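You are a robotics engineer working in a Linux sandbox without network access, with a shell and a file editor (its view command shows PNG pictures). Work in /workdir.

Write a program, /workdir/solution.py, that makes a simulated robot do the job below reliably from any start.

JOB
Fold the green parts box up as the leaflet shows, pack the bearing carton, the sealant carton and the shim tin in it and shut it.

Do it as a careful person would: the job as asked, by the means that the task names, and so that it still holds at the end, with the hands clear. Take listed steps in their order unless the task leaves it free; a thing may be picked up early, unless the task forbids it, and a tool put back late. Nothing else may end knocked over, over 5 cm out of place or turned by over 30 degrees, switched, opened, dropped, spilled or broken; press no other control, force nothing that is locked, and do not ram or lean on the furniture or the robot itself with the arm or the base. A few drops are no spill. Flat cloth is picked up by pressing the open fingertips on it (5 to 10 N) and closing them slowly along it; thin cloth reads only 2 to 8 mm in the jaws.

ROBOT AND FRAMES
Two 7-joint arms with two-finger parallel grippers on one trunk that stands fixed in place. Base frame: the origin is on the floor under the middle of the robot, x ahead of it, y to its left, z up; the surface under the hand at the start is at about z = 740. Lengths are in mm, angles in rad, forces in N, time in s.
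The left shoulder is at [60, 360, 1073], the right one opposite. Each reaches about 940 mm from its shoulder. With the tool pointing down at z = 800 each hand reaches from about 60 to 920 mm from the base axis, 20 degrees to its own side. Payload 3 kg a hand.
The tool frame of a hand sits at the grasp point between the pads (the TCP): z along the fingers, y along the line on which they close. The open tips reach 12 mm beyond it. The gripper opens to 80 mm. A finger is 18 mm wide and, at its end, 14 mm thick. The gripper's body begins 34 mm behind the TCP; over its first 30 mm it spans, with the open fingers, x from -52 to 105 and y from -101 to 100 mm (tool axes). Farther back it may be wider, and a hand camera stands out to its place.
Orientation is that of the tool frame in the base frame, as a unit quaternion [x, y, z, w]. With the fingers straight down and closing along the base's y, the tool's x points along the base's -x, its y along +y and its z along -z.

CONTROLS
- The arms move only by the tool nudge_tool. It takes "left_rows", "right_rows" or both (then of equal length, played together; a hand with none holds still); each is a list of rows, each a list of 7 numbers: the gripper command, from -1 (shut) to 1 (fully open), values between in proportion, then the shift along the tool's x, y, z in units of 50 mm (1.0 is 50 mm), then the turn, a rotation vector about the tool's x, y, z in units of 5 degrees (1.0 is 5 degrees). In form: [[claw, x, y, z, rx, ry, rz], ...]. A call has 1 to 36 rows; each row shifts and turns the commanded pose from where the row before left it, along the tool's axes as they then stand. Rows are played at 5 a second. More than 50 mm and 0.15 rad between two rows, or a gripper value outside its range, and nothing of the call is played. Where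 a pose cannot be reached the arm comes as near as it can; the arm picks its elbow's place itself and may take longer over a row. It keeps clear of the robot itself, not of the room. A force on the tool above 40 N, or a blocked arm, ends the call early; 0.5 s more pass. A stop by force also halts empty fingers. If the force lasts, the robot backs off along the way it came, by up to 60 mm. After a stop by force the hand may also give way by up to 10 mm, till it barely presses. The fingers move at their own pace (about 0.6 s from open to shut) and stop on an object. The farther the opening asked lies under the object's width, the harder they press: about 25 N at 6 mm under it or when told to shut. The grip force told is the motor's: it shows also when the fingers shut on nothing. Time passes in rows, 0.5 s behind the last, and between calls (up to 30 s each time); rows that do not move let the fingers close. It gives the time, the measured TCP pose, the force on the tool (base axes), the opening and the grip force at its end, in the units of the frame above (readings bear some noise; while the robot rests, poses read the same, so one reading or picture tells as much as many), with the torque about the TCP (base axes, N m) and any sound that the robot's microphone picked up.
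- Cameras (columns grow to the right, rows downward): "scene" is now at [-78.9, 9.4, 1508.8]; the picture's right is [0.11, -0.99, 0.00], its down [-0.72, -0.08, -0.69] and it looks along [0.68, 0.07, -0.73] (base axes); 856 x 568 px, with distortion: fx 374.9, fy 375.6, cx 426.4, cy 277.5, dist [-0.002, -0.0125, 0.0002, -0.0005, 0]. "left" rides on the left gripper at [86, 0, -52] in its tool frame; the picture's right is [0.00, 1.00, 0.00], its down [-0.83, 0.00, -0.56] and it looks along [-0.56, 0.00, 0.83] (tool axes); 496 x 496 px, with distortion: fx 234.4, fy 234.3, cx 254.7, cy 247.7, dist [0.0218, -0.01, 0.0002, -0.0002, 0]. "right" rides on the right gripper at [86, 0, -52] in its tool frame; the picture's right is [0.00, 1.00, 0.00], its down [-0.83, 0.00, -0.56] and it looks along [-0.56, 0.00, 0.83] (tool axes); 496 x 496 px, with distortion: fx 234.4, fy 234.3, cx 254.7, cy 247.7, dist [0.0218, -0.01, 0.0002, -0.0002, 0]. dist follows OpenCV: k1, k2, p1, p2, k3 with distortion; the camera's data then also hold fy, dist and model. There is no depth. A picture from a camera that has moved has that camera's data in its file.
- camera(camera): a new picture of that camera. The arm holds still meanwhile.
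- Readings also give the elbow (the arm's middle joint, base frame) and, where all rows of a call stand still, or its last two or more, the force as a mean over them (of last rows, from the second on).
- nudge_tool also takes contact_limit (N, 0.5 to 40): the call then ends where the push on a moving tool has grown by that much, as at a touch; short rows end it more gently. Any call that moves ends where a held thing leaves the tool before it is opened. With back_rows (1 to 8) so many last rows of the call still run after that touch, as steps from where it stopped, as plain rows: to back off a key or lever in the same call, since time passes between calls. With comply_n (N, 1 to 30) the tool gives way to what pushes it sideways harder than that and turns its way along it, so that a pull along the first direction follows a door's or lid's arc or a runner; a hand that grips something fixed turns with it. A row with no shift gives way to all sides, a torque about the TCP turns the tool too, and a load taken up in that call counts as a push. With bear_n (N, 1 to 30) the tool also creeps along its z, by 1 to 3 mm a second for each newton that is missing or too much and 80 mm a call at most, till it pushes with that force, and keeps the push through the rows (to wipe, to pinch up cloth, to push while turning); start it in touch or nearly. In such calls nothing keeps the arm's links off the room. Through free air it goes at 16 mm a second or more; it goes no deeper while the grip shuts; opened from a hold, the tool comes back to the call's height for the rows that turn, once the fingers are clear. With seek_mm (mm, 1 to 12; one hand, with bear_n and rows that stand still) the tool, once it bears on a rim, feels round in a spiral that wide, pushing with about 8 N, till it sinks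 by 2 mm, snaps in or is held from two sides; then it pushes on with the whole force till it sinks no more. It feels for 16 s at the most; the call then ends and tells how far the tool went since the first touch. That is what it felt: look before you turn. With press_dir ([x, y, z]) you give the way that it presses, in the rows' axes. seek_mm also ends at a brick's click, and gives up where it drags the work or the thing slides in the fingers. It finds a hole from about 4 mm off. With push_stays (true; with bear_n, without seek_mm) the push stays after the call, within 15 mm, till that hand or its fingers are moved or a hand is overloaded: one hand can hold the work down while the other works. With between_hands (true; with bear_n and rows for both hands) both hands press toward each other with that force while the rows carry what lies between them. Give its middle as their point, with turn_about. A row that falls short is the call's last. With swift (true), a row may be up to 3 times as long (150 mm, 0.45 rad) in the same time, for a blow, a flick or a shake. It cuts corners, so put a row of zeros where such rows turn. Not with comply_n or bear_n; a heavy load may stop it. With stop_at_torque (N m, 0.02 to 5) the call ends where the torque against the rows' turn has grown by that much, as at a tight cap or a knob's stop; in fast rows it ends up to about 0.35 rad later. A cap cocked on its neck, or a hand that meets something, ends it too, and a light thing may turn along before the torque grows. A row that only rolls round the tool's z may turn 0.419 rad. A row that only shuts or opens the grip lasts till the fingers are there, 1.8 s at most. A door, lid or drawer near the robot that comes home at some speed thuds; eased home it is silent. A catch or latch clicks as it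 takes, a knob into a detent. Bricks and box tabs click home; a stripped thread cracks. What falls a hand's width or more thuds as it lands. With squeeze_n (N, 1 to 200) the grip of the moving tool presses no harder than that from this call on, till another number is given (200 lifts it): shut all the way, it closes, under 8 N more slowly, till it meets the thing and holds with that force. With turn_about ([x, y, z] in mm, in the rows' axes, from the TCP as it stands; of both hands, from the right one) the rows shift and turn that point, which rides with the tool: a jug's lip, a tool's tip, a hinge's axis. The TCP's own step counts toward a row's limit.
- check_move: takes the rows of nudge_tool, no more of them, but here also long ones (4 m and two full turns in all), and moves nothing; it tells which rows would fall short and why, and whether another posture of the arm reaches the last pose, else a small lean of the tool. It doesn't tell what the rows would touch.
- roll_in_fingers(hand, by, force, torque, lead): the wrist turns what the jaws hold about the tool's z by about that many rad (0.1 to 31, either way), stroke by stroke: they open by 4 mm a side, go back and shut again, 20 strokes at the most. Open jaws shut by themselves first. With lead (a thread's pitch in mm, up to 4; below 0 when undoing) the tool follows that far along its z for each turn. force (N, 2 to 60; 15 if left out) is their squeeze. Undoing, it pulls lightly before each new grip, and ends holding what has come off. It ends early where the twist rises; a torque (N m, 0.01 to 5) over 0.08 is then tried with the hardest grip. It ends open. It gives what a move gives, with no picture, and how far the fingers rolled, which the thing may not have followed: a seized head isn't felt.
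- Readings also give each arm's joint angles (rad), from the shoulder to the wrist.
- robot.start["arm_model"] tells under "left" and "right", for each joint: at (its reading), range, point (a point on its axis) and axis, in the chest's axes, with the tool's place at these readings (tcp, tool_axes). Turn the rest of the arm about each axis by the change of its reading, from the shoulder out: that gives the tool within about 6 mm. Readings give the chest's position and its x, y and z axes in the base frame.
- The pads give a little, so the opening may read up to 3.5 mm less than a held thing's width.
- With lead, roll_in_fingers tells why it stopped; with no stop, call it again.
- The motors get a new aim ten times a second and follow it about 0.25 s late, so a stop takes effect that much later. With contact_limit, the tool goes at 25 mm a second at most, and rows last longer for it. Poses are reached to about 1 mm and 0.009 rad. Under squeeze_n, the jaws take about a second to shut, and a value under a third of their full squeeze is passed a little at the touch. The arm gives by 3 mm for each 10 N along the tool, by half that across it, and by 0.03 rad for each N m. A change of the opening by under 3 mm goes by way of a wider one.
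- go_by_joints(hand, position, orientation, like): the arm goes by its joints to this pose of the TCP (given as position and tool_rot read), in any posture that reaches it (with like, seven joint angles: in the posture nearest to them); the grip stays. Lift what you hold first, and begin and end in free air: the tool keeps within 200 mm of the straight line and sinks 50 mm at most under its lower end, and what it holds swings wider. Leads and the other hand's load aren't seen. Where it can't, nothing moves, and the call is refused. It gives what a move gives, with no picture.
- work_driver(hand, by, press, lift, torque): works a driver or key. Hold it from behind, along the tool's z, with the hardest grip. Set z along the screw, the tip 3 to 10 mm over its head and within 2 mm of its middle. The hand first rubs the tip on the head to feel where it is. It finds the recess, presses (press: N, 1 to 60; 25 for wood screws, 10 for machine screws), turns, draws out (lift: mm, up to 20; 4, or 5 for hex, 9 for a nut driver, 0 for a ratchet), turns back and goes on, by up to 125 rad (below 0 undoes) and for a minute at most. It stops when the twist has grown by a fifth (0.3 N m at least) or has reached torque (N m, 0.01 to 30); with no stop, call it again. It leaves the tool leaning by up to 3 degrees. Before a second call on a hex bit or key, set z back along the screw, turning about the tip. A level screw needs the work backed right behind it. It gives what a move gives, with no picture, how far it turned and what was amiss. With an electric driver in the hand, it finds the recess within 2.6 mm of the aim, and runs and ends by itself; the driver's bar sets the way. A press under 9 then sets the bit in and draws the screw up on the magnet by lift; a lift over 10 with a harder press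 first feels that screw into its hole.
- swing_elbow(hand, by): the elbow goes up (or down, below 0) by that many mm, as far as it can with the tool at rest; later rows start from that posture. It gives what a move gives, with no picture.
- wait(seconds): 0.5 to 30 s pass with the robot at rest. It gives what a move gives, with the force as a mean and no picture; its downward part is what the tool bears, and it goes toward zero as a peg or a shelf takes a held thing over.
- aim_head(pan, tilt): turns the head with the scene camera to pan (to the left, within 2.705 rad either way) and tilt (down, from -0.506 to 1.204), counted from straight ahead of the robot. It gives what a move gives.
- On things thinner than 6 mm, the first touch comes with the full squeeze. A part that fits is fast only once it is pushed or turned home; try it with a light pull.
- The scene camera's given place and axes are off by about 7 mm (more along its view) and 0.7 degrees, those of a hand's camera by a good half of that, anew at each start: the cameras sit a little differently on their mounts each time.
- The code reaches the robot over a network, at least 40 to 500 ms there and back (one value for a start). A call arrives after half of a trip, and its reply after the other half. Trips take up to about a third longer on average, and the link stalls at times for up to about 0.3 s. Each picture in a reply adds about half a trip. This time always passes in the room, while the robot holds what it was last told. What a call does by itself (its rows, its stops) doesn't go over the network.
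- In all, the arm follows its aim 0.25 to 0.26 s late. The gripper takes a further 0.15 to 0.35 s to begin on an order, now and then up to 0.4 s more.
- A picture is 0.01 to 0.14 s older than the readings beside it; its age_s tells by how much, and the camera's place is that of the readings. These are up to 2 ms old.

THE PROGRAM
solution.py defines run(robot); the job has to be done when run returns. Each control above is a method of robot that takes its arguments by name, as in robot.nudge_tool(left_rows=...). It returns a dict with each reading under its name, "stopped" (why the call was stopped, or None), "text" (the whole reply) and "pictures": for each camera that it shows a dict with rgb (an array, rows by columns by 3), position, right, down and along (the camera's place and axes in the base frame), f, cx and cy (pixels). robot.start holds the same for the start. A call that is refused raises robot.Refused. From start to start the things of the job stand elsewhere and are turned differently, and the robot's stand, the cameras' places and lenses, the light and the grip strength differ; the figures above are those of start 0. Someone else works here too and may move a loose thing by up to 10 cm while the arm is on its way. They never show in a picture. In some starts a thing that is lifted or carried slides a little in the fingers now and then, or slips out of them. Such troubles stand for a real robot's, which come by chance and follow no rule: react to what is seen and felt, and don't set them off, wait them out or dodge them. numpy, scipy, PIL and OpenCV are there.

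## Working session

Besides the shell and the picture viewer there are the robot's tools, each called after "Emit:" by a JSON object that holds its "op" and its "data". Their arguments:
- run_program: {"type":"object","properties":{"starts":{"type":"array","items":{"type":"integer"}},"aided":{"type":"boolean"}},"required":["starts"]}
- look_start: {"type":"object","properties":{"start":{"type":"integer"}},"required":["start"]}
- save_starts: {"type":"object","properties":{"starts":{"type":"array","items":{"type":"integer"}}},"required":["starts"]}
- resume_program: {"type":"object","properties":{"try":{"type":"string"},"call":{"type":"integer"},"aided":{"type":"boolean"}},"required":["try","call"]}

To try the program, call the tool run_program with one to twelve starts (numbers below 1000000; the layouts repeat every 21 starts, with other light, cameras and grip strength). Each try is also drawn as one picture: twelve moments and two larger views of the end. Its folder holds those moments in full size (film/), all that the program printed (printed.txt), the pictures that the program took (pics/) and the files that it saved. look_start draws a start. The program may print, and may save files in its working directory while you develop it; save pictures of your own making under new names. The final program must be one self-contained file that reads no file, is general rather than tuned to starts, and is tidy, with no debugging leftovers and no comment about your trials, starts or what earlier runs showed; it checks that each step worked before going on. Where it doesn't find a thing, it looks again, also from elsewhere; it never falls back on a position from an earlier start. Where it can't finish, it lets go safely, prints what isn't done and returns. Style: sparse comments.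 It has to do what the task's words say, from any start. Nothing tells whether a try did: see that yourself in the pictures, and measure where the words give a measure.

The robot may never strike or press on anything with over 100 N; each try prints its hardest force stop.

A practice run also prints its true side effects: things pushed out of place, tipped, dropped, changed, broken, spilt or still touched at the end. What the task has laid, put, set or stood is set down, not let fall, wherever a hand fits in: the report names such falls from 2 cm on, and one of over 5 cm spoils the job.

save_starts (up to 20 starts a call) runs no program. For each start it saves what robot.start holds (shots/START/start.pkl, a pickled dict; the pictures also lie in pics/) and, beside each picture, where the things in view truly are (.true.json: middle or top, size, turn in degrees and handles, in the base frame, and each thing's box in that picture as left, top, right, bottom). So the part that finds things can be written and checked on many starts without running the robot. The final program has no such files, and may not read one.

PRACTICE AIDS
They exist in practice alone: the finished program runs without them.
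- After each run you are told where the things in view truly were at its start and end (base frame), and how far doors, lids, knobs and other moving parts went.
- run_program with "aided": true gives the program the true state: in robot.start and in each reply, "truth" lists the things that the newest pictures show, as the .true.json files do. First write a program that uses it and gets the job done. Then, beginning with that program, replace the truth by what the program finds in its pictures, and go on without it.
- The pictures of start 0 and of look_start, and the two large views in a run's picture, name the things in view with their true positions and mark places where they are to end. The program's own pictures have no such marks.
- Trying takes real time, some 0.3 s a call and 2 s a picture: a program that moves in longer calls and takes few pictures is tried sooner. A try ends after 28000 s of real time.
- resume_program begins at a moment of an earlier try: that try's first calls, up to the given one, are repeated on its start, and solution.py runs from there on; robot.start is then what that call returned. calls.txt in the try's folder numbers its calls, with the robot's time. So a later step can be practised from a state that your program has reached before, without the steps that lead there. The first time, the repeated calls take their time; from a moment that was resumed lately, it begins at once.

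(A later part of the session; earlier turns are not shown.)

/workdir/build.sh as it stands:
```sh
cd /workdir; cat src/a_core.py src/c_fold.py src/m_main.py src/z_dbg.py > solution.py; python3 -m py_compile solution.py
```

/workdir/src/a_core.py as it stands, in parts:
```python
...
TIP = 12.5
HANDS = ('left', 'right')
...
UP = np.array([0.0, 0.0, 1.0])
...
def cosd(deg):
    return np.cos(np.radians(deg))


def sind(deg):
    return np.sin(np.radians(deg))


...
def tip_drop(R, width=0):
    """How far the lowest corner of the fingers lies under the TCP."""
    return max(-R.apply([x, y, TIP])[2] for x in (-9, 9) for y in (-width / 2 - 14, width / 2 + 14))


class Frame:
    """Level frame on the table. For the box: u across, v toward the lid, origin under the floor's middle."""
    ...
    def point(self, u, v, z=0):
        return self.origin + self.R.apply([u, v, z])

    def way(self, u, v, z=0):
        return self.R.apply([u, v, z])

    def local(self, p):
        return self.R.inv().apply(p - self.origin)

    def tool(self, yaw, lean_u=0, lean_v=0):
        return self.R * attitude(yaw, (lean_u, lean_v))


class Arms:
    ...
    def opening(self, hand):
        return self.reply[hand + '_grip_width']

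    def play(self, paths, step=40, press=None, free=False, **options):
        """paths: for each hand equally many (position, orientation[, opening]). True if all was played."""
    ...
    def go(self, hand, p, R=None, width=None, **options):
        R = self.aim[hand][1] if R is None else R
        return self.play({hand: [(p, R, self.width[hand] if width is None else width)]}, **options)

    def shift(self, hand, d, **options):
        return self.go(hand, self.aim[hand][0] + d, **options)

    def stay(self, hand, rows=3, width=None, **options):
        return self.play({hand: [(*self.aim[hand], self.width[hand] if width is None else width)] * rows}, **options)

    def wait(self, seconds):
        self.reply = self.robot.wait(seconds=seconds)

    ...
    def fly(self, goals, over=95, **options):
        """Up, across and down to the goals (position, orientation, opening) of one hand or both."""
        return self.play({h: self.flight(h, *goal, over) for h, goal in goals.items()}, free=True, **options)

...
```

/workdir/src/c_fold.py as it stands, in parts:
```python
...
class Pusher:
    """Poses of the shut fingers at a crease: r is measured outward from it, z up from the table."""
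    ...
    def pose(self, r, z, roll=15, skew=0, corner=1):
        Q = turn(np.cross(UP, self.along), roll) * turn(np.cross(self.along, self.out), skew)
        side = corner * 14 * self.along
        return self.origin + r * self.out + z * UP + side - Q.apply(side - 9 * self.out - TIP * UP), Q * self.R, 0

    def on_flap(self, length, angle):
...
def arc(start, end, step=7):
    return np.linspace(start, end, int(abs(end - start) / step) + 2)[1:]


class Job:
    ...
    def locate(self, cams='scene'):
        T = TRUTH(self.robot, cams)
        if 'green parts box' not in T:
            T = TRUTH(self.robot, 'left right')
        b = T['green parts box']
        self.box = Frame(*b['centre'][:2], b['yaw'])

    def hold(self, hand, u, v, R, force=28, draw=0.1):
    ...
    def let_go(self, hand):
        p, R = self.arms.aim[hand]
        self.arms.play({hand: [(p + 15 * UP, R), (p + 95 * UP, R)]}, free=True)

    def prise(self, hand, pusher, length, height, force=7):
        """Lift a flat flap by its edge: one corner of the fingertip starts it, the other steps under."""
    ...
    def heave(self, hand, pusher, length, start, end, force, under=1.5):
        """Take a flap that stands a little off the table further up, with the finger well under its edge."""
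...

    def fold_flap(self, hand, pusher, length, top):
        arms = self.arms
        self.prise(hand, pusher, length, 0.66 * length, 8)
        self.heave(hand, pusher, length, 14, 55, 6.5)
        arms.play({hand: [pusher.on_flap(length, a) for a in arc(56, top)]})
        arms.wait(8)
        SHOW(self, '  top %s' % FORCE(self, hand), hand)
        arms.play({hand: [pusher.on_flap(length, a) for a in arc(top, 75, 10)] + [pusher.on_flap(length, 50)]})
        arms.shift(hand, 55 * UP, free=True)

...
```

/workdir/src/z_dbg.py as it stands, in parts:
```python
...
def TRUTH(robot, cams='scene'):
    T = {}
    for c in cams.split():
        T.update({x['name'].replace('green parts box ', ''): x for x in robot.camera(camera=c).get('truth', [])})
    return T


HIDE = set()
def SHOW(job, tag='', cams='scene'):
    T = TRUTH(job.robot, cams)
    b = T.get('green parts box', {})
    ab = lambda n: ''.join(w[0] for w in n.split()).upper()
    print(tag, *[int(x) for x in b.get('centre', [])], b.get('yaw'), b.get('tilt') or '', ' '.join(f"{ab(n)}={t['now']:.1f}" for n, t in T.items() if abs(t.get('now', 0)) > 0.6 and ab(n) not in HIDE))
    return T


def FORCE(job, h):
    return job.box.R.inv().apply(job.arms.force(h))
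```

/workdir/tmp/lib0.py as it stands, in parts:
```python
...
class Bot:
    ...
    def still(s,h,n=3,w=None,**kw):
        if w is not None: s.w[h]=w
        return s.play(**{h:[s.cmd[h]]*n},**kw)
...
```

```bash
cd /workdir; python3 - <<'E'
s=open('src/a_core.py').read()
s=s.replace("    def wait(self","""    def grip(self, hand, width, squeeze=200):
        \"\"\"Set the fingers and wait till they stand still.\"\"\"
        for _ in range(6):
            before = self.opening(hand)
            self.stay(hand, 4, width, squeeze_n=squeeze)
            now = self.opening(hand)
            if abs(now - width) < 1.5 or abs(now - before) < 0.5:
                break
        return now

    def wait(self""")
open('src/a_core.py','w').write(s)
s=open('src/c_fold.py').read()
s=s.replace("""    def fold_flap(self, hand, pusher, length, top):
        arms = self.arms
        self.prise(hand, pusher, length, 0.66 * length, 8)
        self.heave(hand, pusher, length, 14, 55, 6.5)
""","""    def fold_flap(self, hand, pusher, length, top):
        arms = self.arms
        self.prise(hand, pusher, length, 0.66 * length, 8.5)
        self.heave(hand, pusher, length, 14, 55, 6.8)
""")
s+='''
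    def take_front(self, u=0, lean=0):
        box, arms = self.box, self.arms
        R = box.tool(0, lean)
        arms.fly({'right': (box.point(u, -93, 22 + tip_drop(R)), R, 36)})
        return arms.grip('right', 0)

    def release_front(self):
        self.arms.grip('right', 50)
        self.arms.shift('right', 80 * UP, free=True)

    def drag(self, goal):
        box, arms = self.box, self.arms
        self.take_front()
        grasp, R = box.local(arms.aim['right'][0]), box.R.inv() * arms.aim['right'][1]
        arms.go('right', goal.point(*grasp), goal.R * R, step=15)
        self.release_front()

    def fold_wing(self, su):
        box = self.box
        hand, other = HANDS if su > 0 else HANDS[::-1]
        R = box.tool(-180 if su > 0 else 0)
        self.arms.fly({hand: (box.point(su * 160, 245 + su * 70, 110), R, 0)})
        if su > 0:
            self.hold(other, -45, 220, box.tool(0, -10, -20))
        else:
            self.hold(other, 35, 308, box.tool(-180, 14, 17), draw=0.16)
        pusher = Pusher(box.point(su * 87.4, 278 if su > 0 else 245), box.way(su, 0), box.way(0, su), R, 10 if su > 0 else 18)
        self.fold_flap(hand, pusher, 44, 152)
        self.let_go(other)

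    def fold_tuck(self):
        box, arms = self.box, self.arms
        arms.fly({'left': (box.point(0, 400, 110), box.tool(-90), 0)})
        self.hold('right', 0, 200, box.tool(0, 0, -20))
        pusher = Pusher(box.point(0, 332.5), box.way(0, 1), box.way(1, 0), box.tool(-90))
        self.prise('left', pusher, 44.5, 29, 8.5)
        self.heave('left', pusher, 44.5, 14, 55, 6.8)
        R = box.tool(-90, 0, 12)

        def at(a):
            return box.point(0, 332.5 + 34 * cosd(a) + 1.5 * sind(a), 1.5 + 34 * sind(a)) - R.apply([-9, 0, TIP]), R, 0
        arms.play({'left': [pusher.on_flap(44.5, 68), at(80)]})
        for a in (80, 90, 100, 110, 110, 100, 90, 80, 70, 80, 90, 100):
            arms.play({'left': [at(a)]}, step=2)
            arms.wait(2)
            T = TRUTH(self.robot, 'left')
            print('  M', a, [t['now'] for n, t in T.items() if 'flap' in n], FORCE(self, 'left'))
        arms.play({'left': [at(a) for a in arc(100, 40, 10)]})
        arms.shift('left', 70 * UP, free=True)
        self.let_go('right')

    def raise_lid(self):
        box, arms = self.box, self.arms
        arms.fly({'left': (box.point(0, 400, 110), box.tool(-90), 0)})
        self.take_front(-45, -15)
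        pusher = Pusher(box.point(0, 96.5), box.way(0, 1), box.way(1, 0), box.tool(-90))

        def at(a, spare=0):
            r = 236 * cosd(a) + 1.5 + 44.5 * cosd(min(80 + a, 90))
            return pusher.pose(r + spare, 236 * sind(a) + np.interp(a, [28, 50], [3, -18]), 0)
        arms.fly({'left': at(0, 30)})
        arms.play({'left': [at(0)] + [at(a) for a in arc(0, 30, 1.5)]}, step=8)
        SHOW(self, '  30 %s' % FORCE(self, 'left'), 'left scene')
        arms.play({'left': [at(a) for a in arc(30, 100, 3)]})
        arms.wait(4)
        SHOW(self, '  top %s' % FORCE(self, 'left'), 'left scene')
        arms.play({'left': [at(a) for a in arc(100, 45, 5)]})
        arms.shift('left', 110 * UP, free=True)
        self.release_front()
'''
open('src/c_fold.py','w').write(s)
E
cat > src/m_main.py <<'E'


def run(robot):
    job = Job(robot); HIDE.update(('LFE', 'RFE', 'IW', 'FW', 'WT', 'LS', 'RS'))
    job.locate('left right')
    job.drag(Frame(640, -40, 0)); SHOW(job, 'dragged', 'scene'); job.locate()
    for su in (-1, 1):
        job.fold_wing(su); SHOW(job, 'wing', 'left right'); job.locate(); HIDE.update(('LBE', 'RBE'))
    job.fold_tuck(); SHOW(job, 'tuck', 'left right'); job.locate(); HIDE.difference_update(('LBE', 'RBE'))
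    job.raise_lid(); SHOW(job, 'lid', 'scene left right')
E
sh build.sh; tail -4 runs/029_start10/calls.txt
```

```text
152 334.1 s nudge_tool
153 335.6 s nudge_tool
154 335.9 s camera
155 336.4 s camera
```

```bash
cd /workdir; ls src tmp runs; wc -l src/*
```

```text
runs:
002_start0
003_start10
004_start10
005_start10
006_start10
007_start10
008_start10
009_start10
010_start10
011_start10
012_start10
013_start10
014_start10
015_start10
016_start10
017_start10
018_start10
019_start10
020_start10
021_start10
022_start10
023_start10
024_start10
025_start10
026_start10
027_start10
028_start10
029_start10

src:
a_core.py
c_fold.py
m_full.txt
m_main.py
z_dbg.py

tmp:
a.py
e.py
k1.py
kin.py
lg.py
lib0.py
m.png
m2.png
mont.py
ortho.py
vis.py
  180 src/a_core.py
  269 src/c_fold.py
   12 src/m_full.txt
   10 src/m_main.py
   34 src/z_dbg.py
  505 total
```

```bash
cd /workdir; cat src/a_core.py; cat src/c_fold.py; cat src/m_main.py; cat src/z_dbg.py; cat src/m_full.txt
```

```text
import cv2
import numpy as np
from scipy.optimize import least_squares
from scipy.spatial.transform import Rotation as Rot

TABLE = 740.0
TIP = 12.5
HANDS = ('left', 'right')
SHOULDER = {'left': np.array([60.0, 360.0]), 'right': np.array([60.0, -360.0])}
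YAW_MID = {'left': -65.0, 'right': 65.0}
DOWN = Rot.from_quat([0, 1, 0, 0])
UP = np.array([0.0, 0.0, 1.0])


class Trouble(Exception):
    pass


def vec(*a):
    return np.array(a, float)


def turn(axis, deg):
    return Rot.from_rotvec(np.radians(deg) * np.asarray(axis, float))


def wrap(deg, mid=0.0, span=360.0):
    return (deg - mid + span / 2) % span - span / 2 + mid


def cosd(deg):
    return np.cos(np.radians(deg))


def sind(deg):
    return np.sin(np.radians(deg))


def attitude(yaw, lean=(0, 0)):
    """Fingers down, turned by yaw, with the wrist leant toward the level vector lean (degrees)."""
    return turn((-lean[1], lean[0], 0), 1) * turn(UP, yaw) * DOWN


def yaw_and_lean(hand, R):
    back = -R.apply(UP)
    side = np.hypot(back[0], back[1])
    lean = back[:2] / max(side, 1e-9) * np.degrees(np.arctan2(side, back[2]))
    x = (attitude(0, lean) * DOWN.inv()).inv().apply(-R.apply([1, 0, 0]))
    return wrap(np.degrees(np.arctan2(x[1], x[0])), YAW_MID[hand]), lean


def tip_drop(R, width=0):
    """How far the lowest corner of the fingers lies under the TCP."""
    return max(-R.apply([x, y, TIP])[2] for x in (-9, 9) for y in (-width / 2 - 14, width / 2 + 14))


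class Frame:
    """Level frame on the table. For the box: u across, v toward the lid, origin under the floor's middle."""

    def __init__(self, x, y, yaw):
        self.origin = vec(x, y, TABLE)
        self.yaw = yaw
        self.R = turn(UP, yaw)

    def point(self, u, v, z=0):
        return self.origin + self.R.apply([u, v, z])

    def way(self, u, v, z=0):
        return self.R.apply([u, v, z])

    def local(self, p):
        return self.R.inv().apply(p - self.origin)

    def tool(self, yaw, lean_u=0, lean_v=0):
        return self.R * attitude(yaw, (lean_u, lean_v))


class Arms:
    """Moves the hands through poses given in the base frame."""

    def __init__(self, robot):
        self.robot = robot
        self.reply = robot.start
        self.width = {h: float(np.clip(self.opening(h), 0, 80)) for h in HANDS}
        self.aim = {h: self.pose(h) for h in HANDS}
        self.readings = {h: 1 for h in HANDS}

    def pose(self, hand):
        return vec(*self.reply[hand + '_position']), Rot.from_quat(self.reply[hand + '_tool_rot'])

    def force(self, hand):
        return vec(*self.reply[hand + '_force'])

    def opening(self, hand):
        return self.reply[hand + '_grip_width']

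    def play(self, paths, step=40, press=None, free=False, **options):
        """paths: for each hand equally many (position, orientation[, opening]). True if all was played."""
        rows = {h: [] for h in paths}
        trail = {h: [self.aim[h]] for h in paths}
        for goals in zip(*paths.values()):
            n = 1
            for h, (p, R, *_) in zip(paths, goals):
                p0, R0 = trail[h][-1]
                n = max(n, np.linalg.norm(p - p0) / step - 1e-6, (R0.inv() * R).magnitude() / 0.14)
            n = int(np.ceil(n))
            for h, (p, R, *width) in zip(paths, goals):
                p0, R0 = trail[h][-1]
                if width:
                    self.width[h] = width[0]
                spin = (R0.inv() * R).as_rotvec() / n
                for i in range(1, n + 1):
                    shift = trail[h][-1][1].inv().apply((p - p0) / n)
                    rows[h].append([float(x) for x in (self.width[h] / 40 - 1, *shift / 50, *np.degrees(spin) / 5)])
                    trail[h].append((p0 + (p - p0) * i / n, R0 * Rot.from_rotvec(spin * i)))
        first = next(iter(paths))
        if press is not None:
            options['press_dir'] = self.aim[first][1].inv().apply(press).tolist()
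        for i in range(0, len(rows[first]), 36):
            self.reply = self.robot.nudge_tool(**{h + '_rows': rows[h][i:i + 36] for h in paths}, **options)
            text = self.reply['text']
            NOTE(self)
            cut = bool(self.reply['stopped']) or 'out of reach' in text
            for h in paths:
                self.aim[h] = trail[h][min(i + 36, len(rows[h]))]
                if cut and 'as much as was asked' not in text:
                    self.aim[h], self.readings[h] = self.pose(h), 0
                elif cut or 'bear_n' in options:
                    self.aim[h], self.readings[h] = (self.pose(h)[0], self.aim[h][1]), 0
                elif free and np.linalg.norm(self.force(h)) < 2.5:
                    self.resync(h)
            if cut:
                return False
        return True

    def resync(self, hand):
        """In free air the readings scatter about the commanded pose, so their mean is taken for it."""
        self.readings[hand] = min(self.readings[hand] + 1, 4)
        (p, R), (p1, R1), k = self.aim[hand], self.pose(hand), 1 / self.readings[hand]
        self.aim[hand] = (p + k * (p1 - p), R * Rot.from_rotvec(k * (R.inv() * R1).as_rotvec()))

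    def go(self, hand, p, R=None, width=None, **options):
        R = self.aim[hand][1] if R is None else R
        return self.play({hand: [(p, R, self.width[hand] if width is None else width)]}, **options)

    def shift(self, hand, d, **options):
        return self.go(hand, self.aim[hand][0] + d, **options)

    def stay(self, hand, rows=3, width=None, **options):
        return self.play({hand: [(*self.aim[hand], self.width[hand] if width is None else width)] * rows}, **options)

    def grip(self, hand, width, squeeze=200):
        """Set the fingers and wait till they stand still."""
        for _ in range(6):
            before = self.opening(hand)
            self.stay(hand, 4, width, squeeze_n=squeeze)
            now = self.opening(hand)
            if abs(now - width) < 1.5 or abs(now - before) < 0.5:
                break
        return now

    def wait(self, seconds):
        self.reply = self.robot.wait(seconds=seconds)

    def flight(self, hand, p, R, width, over):
        p0, R0 = self.aim[hand]
        a, b = (vec(q[0], q[1], max(q[2], TABLE + TIP + over)) for q in (p0, p))
        (yaw0, lean0), (yaw1, lean1) = yaw_and_lean(hand, R0), yaw_and_lean(hand, R)
        path = [(a, R0, self.width[hand])]
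        for t in (1 / 3, 2 / 3, 1):
            path.append((a + t * (b - a), attitude(yaw0 + t * (yaw1 - yaw0), lean0 + t * (lean1 - lean0)), width))
        return path + [(p, R, width)]

    def fly(self, goals, over=95, **options):
        """Up, across and down to the goals (position, orientation, opening) of one hand or both."""
        return self.play({h: self.flight(h, *goal, over) for h, goal in goals.items()}, free=True, **options)

    def touch(self, hand, d, force=3):
        """Creep along d; True if something was met."""
        return not self.shift(hand, d, step=1.5, contact_limit=force)


FINGER = np.array([(x, y * max(14, 14 - (z + 7) * 2 / 3), z) for x in (-9, 9) for y in (-1, 1) for z in np.arange(TIP, -26, -2)])


class Pusher:
    """Poses of the shut fingers at a crease: r is measured outward from it, z up from the table."""

    def __init__(self, origin, out, along, R, drift=0):
        self.origin, self.out, self.along, self.R, self.drift = origin, out, along, R, drift

    def pose(self, r, z, roll=15, skew=0, corner=1):
        Q = turn(np.cross(UP, self.along), roll) * turn(np.cross(self.along, self.out), skew)
        side = corner * 14 * self.along
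        return self.origin + r * self.out + z * UP + side - Q.apply(side - 9 * self.out - TIP * UP), Q * self.R, 0

    def on_flap(self, length, angle):
        r = length - 10
        if angle < 75:
            p, R, _ = self.pose(length * cosd(angle) - 2, length * sind(angle) - 12)
        else:
            p, R, _ = self.pose(r * cosd(angle), 1.5 + r * sind(angle) - 1.5 * cosd(angle))
        return p + np.interp(angle, [55, 90], [0, self.drift]) * self.along, R, 0


def arc(start, end, step=7):
    return np.linspace(start, end, int(abs(end - start) / step) + 2)[1:]


class Job:
    def __init__(self, robot):
        self.robot = robot
        self.arms = Arms(robot)
        self.box = None

    def locate(self, cams='scene'):
        T = TRUTH(self.robot, cams)
        if 'green parts box' not in T:
            T = TRUTH(self.robot, 'left right')
        b = T['green parts box']
        self.box = Frame(*b['centre'][:2], b['yaw'])

    def hold(self, hand, u, v, R, force=28, draw=0.1):
        arms, drop = self.arms, tip_drop(R)
        arms.fly({hand: (self.box.point(u, v, drop + 12), R, 0)})
        p = self.box.point(u, v, drop + 3)
        arms.go(hand, p, R, step=4.5)
        # The arm gives outward under load; drawing it in cancels that.
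        inward = np.append(SHOULDER[hand] - p[:2], 0)
        inward *= draw * force / np.linalg.norm(inward)
        arms.play({hand: [(p + inward * min(i / 4, 1), R) for i in range(9)]}, press=-UP, bear_n=force, push_stays=True)
        print('  hold', FORCE(self, hand))

    def let_go(self, hand):
        p, R = self.arms.aim[hand]
        self.arms.play({hand: [(p + 15 * UP, R), (p + 95 * UP, R)]}, free=True)

    def prise(self, hand, pusher, length, height, force=7):
        """Lift a flat flap by its edge: one corner of the fingertip starts it, the other steps under."""
        arms = self.arms
        arms.fly({hand: pusher.pose(length + 7, 8, 0, 5, -1)})
        arms.play({hand: [pusher.pose(length + 6, 2, 0, 5, -1)]}, step=3, free=True)
        arms.play({hand: [pusher.pose(length + 5, 0, 0, 5, -1), pusher.pose(length, 0, 0, 5, -1)]}, step=2.5)

        def reach(z):
            return np.sqrt(length ** 2 - z ** 2)
        path = [pusher.pose(length, 0, 0, 5, -1)] * 6
        path += [pusher.pose(reach(z), z, np.degrees(np.arcsin(z / 28)), 5, -1) for z in np.linspace(0, 7.2, 7)[1:]]
        path += [pusher.pose(reach(7.2), 7.2, 15, skew, -1) for skew in (2.5, 0)]
        path += [pusher.pose(reach(7.2), 0, 15, skew) for skew in (-2.5, -5)]
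        path += [pusher.pose(reach(z), z - 7.2, 15, -5) for z in np.linspace(9, height, 16)]
        arms.play({hand: path}, press=-pusher.out, bear_n=force)
        print('  prise', FORCE(self, hand), self.box.R.inv().apply(arms.pose(hand)[0] - path[-1][0]))

    def heave(self, hand, pusher, length, start, end, force, under=1.5):
        """Take a flap that stands a little off the table further up, with the finger well under its edge."""
        arms = self.arms
        arms.play({hand: [pusher.pose(length - 1, 12), pusher.pose(length + 4, under + 4), pusher.pose(length + 2, under)]}, step=8, free=True)
        SHOW(self, '  rest', hand)
        path = [pusher.pose(length * cosd(a), under + length * (sind(a) - sind(start))) for a in np.linspace(start, end, 20)]
        arms.play({hand: path[:1]}, step=2)
        arms.play({hand: path[:1] * 6 + path[1:]}, press=-pusher.out, bear_n=force)
        SHOW(self, '  heave %s %s' % (FORCE(self, hand), self.box.R.inv().apply(arms.pose(hand)[0] - path[-1][0])), hand)

    def fold_flap(self, hand, pusher, length, top):
        arms = self.arms
        self.prise(hand, pusher, length, 0.66 * length, 8.5)
        self.heave(hand, pusher, length, 14, 55, 6.8)
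        arms.play({hand: [pusher.on_flap(length, a) for a in arc(56, top)]})
        arms.wait(8)
        SHOW(self, '  top %s' % FORCE(self, hand), hand)
        arms.play({hand: [pusher.on_flap(length, a) for a in arc(top, 75, 10)] + [pusher.on_flap(length, 50)]})
        arms.shift(hand, 55 * UP, free=True)

    def carry(self, goal):
        """Take the flat blank by its two ends and slide it to the goal."""
        arms = self.arms

        def ends(box, gap, z):
            goals = {}
            for hand, v, yaw in (('left', 386 + gap, -90), ('right', -217.5 - gap, 90)):
                R = box.tool(yaw, -15)
                goals[hand] = (box.point(10, v, z + tip_drop(R)), R, 0)
            return goals
        box = self.box
        arms.fly(ends(box, 10, 10))
        arms.play({h: [g] for h, g in ends(box, 10, 2).items()}, step=4, free=True)
        arms.play({h: [ends(box, 8, -0.5)[h], ends(box, -2.5, -0.5)[h]] for h in HANDS}, step=3)
        print('  squeeze', FORCE(self, 'left'), FORCE(self, 'right'))
        way = goal.origin - box.origin
        n = int(np.linalg.norm(way) / 12 + abs(goal.yaw - box.yaw) / 2) + 2
        frames = [Frame(*(box.origin + t * way)[:2], box.yaw + t * (goal.yaw - box.yaw)) for t in np.linspace(0, 1, n)[1:]]
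        arms.play({h: [ends(f, -2.5, -0.5)[h] for f in frames] for h in HANDS})
        print('  carried', FORCE(self, 'left'), FORCE(self, 'right'))
        arms.play({h: [ends(goal, 5, 0)[h]] for h in HANDS}, step=3)
        arms.play({h: [ends(goal, 8, 95)[h]] for h in HANDS}, free=True)

    def fold_side(self, su):
        box = self.box
        hand, other = HANDS if su > 0 else HANDS[::-1]
        yaws = {'left': -180, 'right': 0}
        self.arms.fly({hand: (box.point(su * 160, su * 60, 110), box.tool(yaws[hand]), 0)})
        if su > 0:
            self.hold(other, -30, -48, box.tool(0, 0, -20))
        else:
            self.hold(other, 30, 42, box.tool(-180, 14, 17), draw=0.16)
        pusher = Pusher(box.point(su * 91.5, su * 25), box.way(su, 0), box.way(0, su), box.tool(yaws[hand]), 20)
        self.fold_flap(hand, pusher, 53, 163)
        self.let_go(other)

    def fold_ear(self, hand, su, sv, top):
        box, arms = self.box, self.arms
        R = box.tool(0, 0, sv * 20)
        hull = (box.R.inv() * R).apply(FINGER)

        def at(angle, height, spare=0):
            finger = hull[hull[:, 2] + tip_drop(R) + min(height, 18) < 54]
            swing = turn(UP, su * sv * angle)
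            out = swing.apply([su, 0, 0])
            p = vec(su * 91.5, sv * 93, height + tip_drop(R)) + 42 * swing.apply([0, sv, 0])
            return box.point(*(p + (1.5 + spare - (finger @ out).min()) * out)), R, 0
        arms.fly({hand: at(-15, 14, 22)})
        arms.play({hand: [at(a, np.interp(a, [20, 100], [14, 18])) for a in arc(-15, top, 10)]}, contact_limit=10)
        arms.wait(4)
        SHOW(self, '  ear %s' % FORCE(self, hand), hand)
        path = [at(a, np.interp(a, [110, top], [14, 18])) for a in arc(top, 60, 10)]
        if sv < 0:
            path += [(box.point(su * u, v, 18 + tip_drop(R)), R) for u, v in ((114, -122), (114, -76), (103, -76), (99, -76), (99, -76), (110, -76))]
        arms.play({hand: path + [(path[-1][0] + 75 * UP, R)]}, step=14, free=True)

    def fold_ears(self, sv):
        box = self.box
        hand, other = HANDS if sv > 0 else HANDS[::-1]
        self.arms.fly({hand: (box.point(0, sv * 150, 120), box.tool(0, 0, sv * 20), 0)})
        self.hold(other, 0, -180 if sv > 0 else 135, box.tool(sv * 90, 0, -sv * 10), 24)
        for su in (1, -1):
            self.fold_ear(hand, su, sv, 146)
        self.let_go(other)

    def raise_front(self):
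        box, arms = self.box, self.arms
        arms.fly({'right': (box.point(0, -230, 110), box.tool(90), 0)})
        self.hold('left', 0, 50, box.tool(0), 22)
        pusher = Pusher(box.point(0, -96.5), box.way(0, -1), box.way(-1, 0), box.tool(90))
        self.prise('right', pusher, 111, 72, 4)
        self.heave('right', pusher, 111, 13, 55, 3.5, 6)
        arms.play({'right': [pusher.pose(110 * cosd(a) - 1.5, 110 * sind(a) - 20) for a in arc(56, 102, 5)]})
        SHOW(self, '  top %s' % FORCE(self, 'right'), 'right scene')
        arms.play({'right': [pusher.pose(110 * cosd(a), 110 * sind(a) - 20) for a in arc(100, 45, 8)] + [pusher.pose(105, 100)]})
        self.let_go('left')

    def roll_front(self):
        box, arms = self.box, self.arms
        R, wide = box.tool(0), 64

        def at(s, z, w=wide):
            """The inner finger's pad stands s inside the front crease, its tip z over the table."""
            return box.point(0, -96.5 + s - w / 2, z + TIP), R, w
        arms.fly({'right': at(-110, 100)})
        self.hold('left', 0, 125, box.tool(-90, 0, 12), 24)
        path = [at(-105, 60)] + [at(108 * cosd(180 - a) - 16, 108 * sind(a) - 14) for a in arc(50, 90, 8)]
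        path += [at(4 + 42 * cosd(a) - 14, 57 + 42 * sind(a)) for a in arc(80, 35, 10)]
        arms.play({'right': path}, step=12)
        SHOW(self, '  over %s' % FORCE(self, 'right'), 'right')
        arms.play({'right': [at(33, 72), at(39, 64), at(42, 56)]}, step=8)
        SHOW(self, '  level %s' % FORCE(self, 'right'), 'right')
        arms.play({'right': [at(43, 48), at(42, 40), at(38, 31), at(35, 27)]}, step=8)
        SHOW(self, '  down %s' % FORCE(self, 'right'), 'right')
        self.let_go('left')
        SHOW(self, '  alone %s' % FORCE(self, 'right'), 'left right')
        for w, z in ((44, 24), (28, 22), (18, 18), (10, 16)):
            arms.play({'right': [at(3.5 + w / 2, z, w)] * 4})
            SHOW(self, '  shut %s %s' % (FORCE(self, 'right'), arms.opening('right')), 'right')
        for z in (8, 2, -2, -5, -8):
            arms.play({'right': [at(8.5, z, 10)]}, step=1)
            SHOW(self, '  press %s %s' % (FORCE(self, 'right'), arms.opening('right')), 'right')
        arms.play({'right': [at(8.5, 16, 10)]}, step=4)
        arms.stay('right', 5, 70)
        arms.shift('right', 100 * UP, free=True)

    def take_front(self, u=0, lean=0):
        box, arms = self.box, self.arms
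        R = box.tool(0, lean)
        arms.fly({'right': (box.point(u, -93, 22 + tip_drop(R)), R, 36)})
        return arms.grip('right', 0)

    def release_front(self):
        self.arms.grip('right', 50)
        self.arms.shift('right', 80 * UP, free=True)

    def drag(self, goal):
        box, arms = self.box, self.arms
        self.take_front()
        grasp, R = box.local(arms.aim['right'][0]), box.R.inv() * arms.aim['right'][1]
        arms.go('right', goal.point(*grasp), goal.R * R, step=15)
        self.release_front()

    def fold_wing(self, su):
        box = self.box
        hand, other = HANDS if su > 0 else HANDS[::-1]
        R = box.tool(-180 if su > 0 else 0)
        self.arms.fly({hand: (box.point(su * 160, 245 + su * 70, 110), R, 0)})
        if su > 0:
            self.hold(other, -45, 220, box.tool(0, -10, -20))
        else:
            self.hold(other, 35, 308, box.tool(-180, 14, 17), draw=0.16)
        pusher = Pusher(box.point(su * 87.4, 278 if su > 0 else 245), box.way(su, 0), box.way(0, su), R, 10 if su > 0 else 18)
        self.fold_flap(hand, pusher, 44, 152)
        self.let_go(other)

    def fold_tuck(self):
        box, arms = self.box, self.arms
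        arms.fly({'left': (box.point(0, 400, 110), box.tool(-90), 0)})
        self.hold('right', 0, 200, box.tool(0, 0, -20))
        pusher = Pusher(box.point(0, 332.5), box.way(0, 1), box.way(1, 0), box.tool(-90))
        self.prise('left', pusher, 44.5, 29, 8.5)
        self.heave('left', pusher, 44.5, 14, 55, 6.8)
        R = box.tool(-90, 0, 12)

        def at(a):
            return box.point(0, 332.5 + 34 * cosd(a) + 1.5 * sind(a), 1.5 + 34 * sind(a)) - R.apply([-9, 0, TIP]), R, 0
        arms.play({'left': [pusher.on_flap(44.5, 68), at(80)]})
        for a in (80, 90, 100, 110, 110, 100, 90, 80, 70, 80, 90, 100):
            arms.play({'left': [at(a)]}, step=2)
            arms.wait(2)
            T = TRUTH(self.robot, 'left')
            print('  M', a, [t['now'] for n, t in T.items() if 'flap' in n], FORCE(self, 'left'))
        arms.play({'left': [at(a) for a in arc(100, 40, 10)]})
        arms.shift('left', 70 * UP, free=True)
        self.let_go('right')

    def raise_lid(self):
        box, arms = self.box, self.arms
        arms.fly({'left': (box.point(0, 400, 110), box.tool(-90), 0)})
        self.take_front(-45, -15)
        pusher = Pusher(box.point(0, 96.5), box.way(0, 1), box.way(1, 0), box.tool(-90))

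        def at(a, spare=0):
            r = 236 * cosd(a) + 1.5 + 44.5 * cosd(min(80 + a, 90))
            return pusher.pose(r + spare, 236 * sind(a) + np.interp(a, [28, 50], [3, -18]), 0)
        arms.fly({'left': at(0, 30)})
        arms.play({'left': [at(0)] + [at(a) for a in arc(0, 30, 1.5)]}, step=8)
        SHOW(self, '  30 %s' % FORCE(self, 'left'), 'left scene')
        arms.play({'left': [at(a) for a in arc(30, 100, 3)]})
        arms.wait(4)
        SHOW(self, '  top %s' % FORCE(self, 'left'), 'left scene')
        arms.play({'left': [at(a) for a in arc(100, 45, 5)]})
        arms.shift('left', 110 * UP, free=True)
        self.release_front()


def run(robot):
    job = Job(robot); HIDE.update(('LFE', 'RFE', 'IW', 'FW', 'WT', 'LS', 'RS'))
    job.locate('left right')
    job.drag(Frame(640, -40, 0)); SHOW(job, 'dragged', 'scene'); job.locate()
    for su in (-1, 1):
        job.fold_wing(su); SHOW(job, 'wing', 'left right'); job.locate(); HIDE.update(('LBE', 'RBE'))
    job.fold_tuck(); SHOW(job, 'tuck', 'left right'); job.locate(); HIDE.difference_update(('LBE', 'RBE'))
    job.raise_lid(); SHOW(job, 'lid', 'scene left right')


np.set_printoptions(precision=1, suppress=True, linewidth=200)


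def NOTE(arms):
    r = arms.reply; text = r['text']
    import json
    open('log.txt', 'a').write(json.dumps({k: (v if isinstance(v, (str, float, int, type(None))) else list(v)) for k, v in r.items() if k not in ('pictures', 'truth', 'chest axes')}) + '\n')
    known = ('stops so far', 't:', 'left_', 'right_', 'chest', 'head', 'left joints', 'right joints')
    for l in text.split('\n'):
        if not l.startswith(known) and 'as much as was asked' not in l: print('  !', l[:160])


def TRUTH(robot, cams='scene'):
    T = {}
    for c in cams.split():
        T.update({x['name'].replace('green parts box ', ''): x for x in robot.camera(camera=c).get('truth', [])})
    return T


HIDE = set()


def SHOW(job, tag='', cams='scene'):
    T = TRUTH(job.robot, cams)
    b = T.get('green parts box', {})
    ab = lambda n: ''.join(w[0] for w in n.split()).upper()
    print(tag, *[int(x) for x in b.get('centre', [])], b.get('yaw'), b.get('tilt') or '', ' '.join(f"{ab(n)}={t['now']:.1f}" for n, t in T.items() if abs(t.get('now', 0)) > 0.6 and ab(n) not in HIDE))
    return T


def FORCE(job, h):
    return job.box.R.inv().apply(job.arms.force(h))


def run(robot):
    job = Job(robot)
    job.locate()
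    job.carry(Frame(640, 130, -2)); SHOW(job, 'carried'); job.locate()
    for su in (-1, 1):
        job.fold_side(su); SHOW(job, 'side', 'left right'); job.locate()
    for sv in (1, -1):
        job.fold_ears(sv); SHOW(job, 'ears', 'scene left right'); job.locate()
    job.raise_front(); SHOW(job, 'front', 'scene left right')
    job.locate(); job.roll_front(); SHOW(job, 'rolled', 'scene left right')
```

Emit:
{"op": "resume_program", "data": {"try": "029_start10", "call": 155, "aided": true}}

```text
start 10: the program ran to its end; ended at 596 s after 129 calls; force stops 0; side effects: none; picture: runs/030_start10/film.png
truly, at the start (base frame, mm): green parts box middle [645.0, 199.0, 741.0], turned -2.0 degrees; bearing carton middle [709.0, -209.0, 749.0], turned -118.0 degrees; green parts box inside top [645.0, 200.0, 743.0], turned -2.0 degrees; sealant carton middle [870.0, -15.0, 750.0], turned 166.0 degrees; shim tin middle [820.0, -253.0, 749.0], turned -165.0 degrees; green parts box left side middle [527.0, 203.0, 741.0], turned to -0.0 degrees (shut 90.0, open 0.0); green parts box left back ear middle [532.0, 325.0, 741.0], turned to 0.0 degrees (shut 90.0, open 0.0); green parts box left front ear middle [523.0, 81.0, 741.0], turned to -0.0 degrees (shut 90.0, open 0.0); green parts box back wall middle [650.0, 322.0, 741.0], turned to -0.0 degrees (shut 90.0, open 0.0); green parts box front wall middle [641.0, 76.0, 741.0], turned to -0.0 degrees (shut 90.0, open 0.0); green parts box left lid wing middle [546.0, 447.0, 741.0], turned to 0.0 degrees (shut 90.0, open 0.0); green parts box wall top middle [640.0, 46.0, 741.0], turned to -0.0 degrees (shut 90.0, open 0.0); green parts box inner wall middle [639.0, 16.0, 741.0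], turned to -0.0 degrees (shut 90.0, open 0.0); green parts box lid middle [654.0, 440.0, 741.0], turned to 0.0 degrees (shut 90.0, open 0.0); green parts box right side middle [763.0, 195.0, 741.0], turned to 0.0 degrees (shut 90.0, open 0.0); green parts box right back ear middle [768.0, 317.0, 741.0], turned to 0.0 degrees (shut 90.0, open 0.0)
truly, at the end (base frame, mm): green parts box middle [688.0, -39.0, 742.0], turned 11.0 degrees; bearing carton middle [709.0, -209.0, 749.0], turned -118.0 degrees; green parts box inside top [688.0, -37.0, 743.0], turned 11.0 degrees; sealant carton middle [870.0, -15.0, 750.0], turned 166.0 degrees; shim tin middle [820.0, -253.0, 749.0], turned -165.0 degrees; green parts box wall top middle [706.0, -130.0, 795.0], turned to 75.6 degrees (shut 90.0, open 0.0); green parts box left front ear middle [645.0, -142.0, 769.0], turned to 89.6 degrees (shut 90.0, open 0.0); green parts box inner wall middle [706.0, -127.0, 770.0], turned to 103.4 degrees (shut 90.0, open 0.0); green parts box front wall middle [707.0, -134.0, 768.0], turned to 89.7 degrees (shut 90.0, open 0.0); green parts box left side middle [598.0, -56.0, 768.0], turned to 88.6 degrees (shut 90.0, open 0.0); green parts box right front ear middle [768.0, -118.0, 769.0], turned to 89.6 degrees (shut 90.0, open 0.0); green parts box right side middle [779.0, -21.0, 768.0], turned to 88.6 degrees (shut 90.0, open 0.0); green parts box left back ear middle [608.0, 45.0, 769.0], turned to 81.2 degrees (shut 90.0, open 0.0); green parts box right back ear middle [732.0, 68.0, 769.0], turned to 83.0 degrees (shut 90.0, open 0.0); green parts box back wall middle [665.0, 82.0, 742.0], turned to -0.1 degrees (shut 90.0, open 0.0); green parts box lid flap middle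 [623.0, 297.0, 762.0], turned to 65.2 degrees (shut 90.0, open 0.0)
truly, parts that move: green parts box left side turns from 90 (shut) to 0 (open) degrees: -0 at the start, -0 to 88.8 on the way, 88.6 at the end; green parts box left back ear turns from 90 (shut) to 0 (open) degrees: 0 at the start, 0 to 82.2 on the way, 81.2 at the end; green parts box left front ear turns from 90 (shut) to 0 (open) degrees: -0 at the start, -0 to 90 on the way, 89.6 at the end; green parts box back wall turns from 90 (shut) to 0 (open) degrees: -0 at the start, -0.7 to 0.1 on the way, -0.1 at the end; green parts box front wall turns from 90 (shut) to 0 (open) degrees: -0 at the start, -0 to 90.5 on the way, 89.7 at the end; green parts box left lid wing turns from 90 (shut) to 0 (open) degrees: 0 at the start, 0 to 132.8 on the way, 78.2 at the end; green parts box wall top turns from 90 (shut) to 0 (open) degrees: -0 at the start, -0 to 80.7 on the way, 75.6 at the end; green parts box inner wall turns from 90 (shut) to 0 (open) degrees: -0 at the start, -0 to 121.1 on the way, 103.4 at the end
dragged 640 -40 742 0.0  
  hold [-2.7 -1.4 27.5]
  prise [-6.3 -2.7 -1.9] [-1.9 -0.3 -2. ]
  rest 645 -41 742 1.0  LLW=13.5 LF=0.8 LBE=81.4 RBE=83.2
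  heave [-5.4 -1.6 -1.1] [-4.8 -0.3 -2.3] 646 -41 742 1.0  LLW=45.9 LF=0.8 LBE=81.4 RBE=83.2
  top [-1.2  2.4  5.4] 680 -43 741 7.0  LLW=132.8 LF=0.8 LBE=81.4 RBE=83.2
wing 679 -43 742 7.0  LLW=78.4 LF=0.8 LBE=81.4 RBE=83.2
  hold [-3.4 -1.5 25.8]
  prise [ 7.1  1.2 -3. ] [ 2.   2.8 -3.4]
  rest 684 -40 742 9.0  RLW=10.3 LLW=78.4 LF=0.8
  heave [ 4.8 -0.6 -2. ] [ 2.5  1.3 -0.7] 686 -39 742 9.0  RLW=46.2 LLW=78.4 LF=0.8
  top [ 0.2 -0.7  5.4] 691 -37 742 11.0  RLW=139.1 LLW=78.4 LF=0.8
wing 690 -38 742 11.0  RLW=82.3 LLW=78.4 LF=0.7
  hold [-5.6 -1.  28.6]
  prise [-3.5  6.5  1.2] [-0.7  0.2  0.2]
  rest 690 -38 742 11.0  LF=16.5 RLW=82.3 LLW=78.4
  heave [-0.6  4.2  0.6] [ 0.3 -0.5 -0.6] 690 -38 742 11.0  LF=57.8 RLW=82.3 LLW=78.4
  M 80 [81.0] [ 1.   3.2 -0.2]
  M 90 [90.1] [-0.3  3.2  0.5]
  M 100 [101.2] [0.2 2.4 0. ]
  M 110 [111.5] [-0.3  3.   0.5]
  M 110 [111.6] [0.3 1.8 0. ]
  M 100 [102.9] [-0.2  1.   0.8]
  M 90 [93.6] [0.5 1.3 0.3]
  M 80 [82.6] [-0.2  1.  -0.9]
  M 70 [75.0] [ 0.1  0.5 -1. ]
  M 80 [83.0] [-0.4  0.5 -0.5]
  M 90 [92.5] [0.5 0.9 0.7]
  M 100 [101.4] [-0.3  2.2  0.3]
tuck 689 -39 742 11.0  LF=65.2 RLW=82.2 LLW=78.3
  30 [ 1.   0.3 -0.9] 688 -39 742 11.0  LF=65.3 RLW=82.2 LLW=78.2 LBE=81.3 RBE=83.0
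  top [0.4 0.  0. ] 688 -39 742 11.0  LBE=81.2 RBE=83.0 RLW=82.2 LLW=78.2
lid 688 -39 742 11.0  LBE=81.2 RBE=83.0 LF=65.2 RLW=82.2
```

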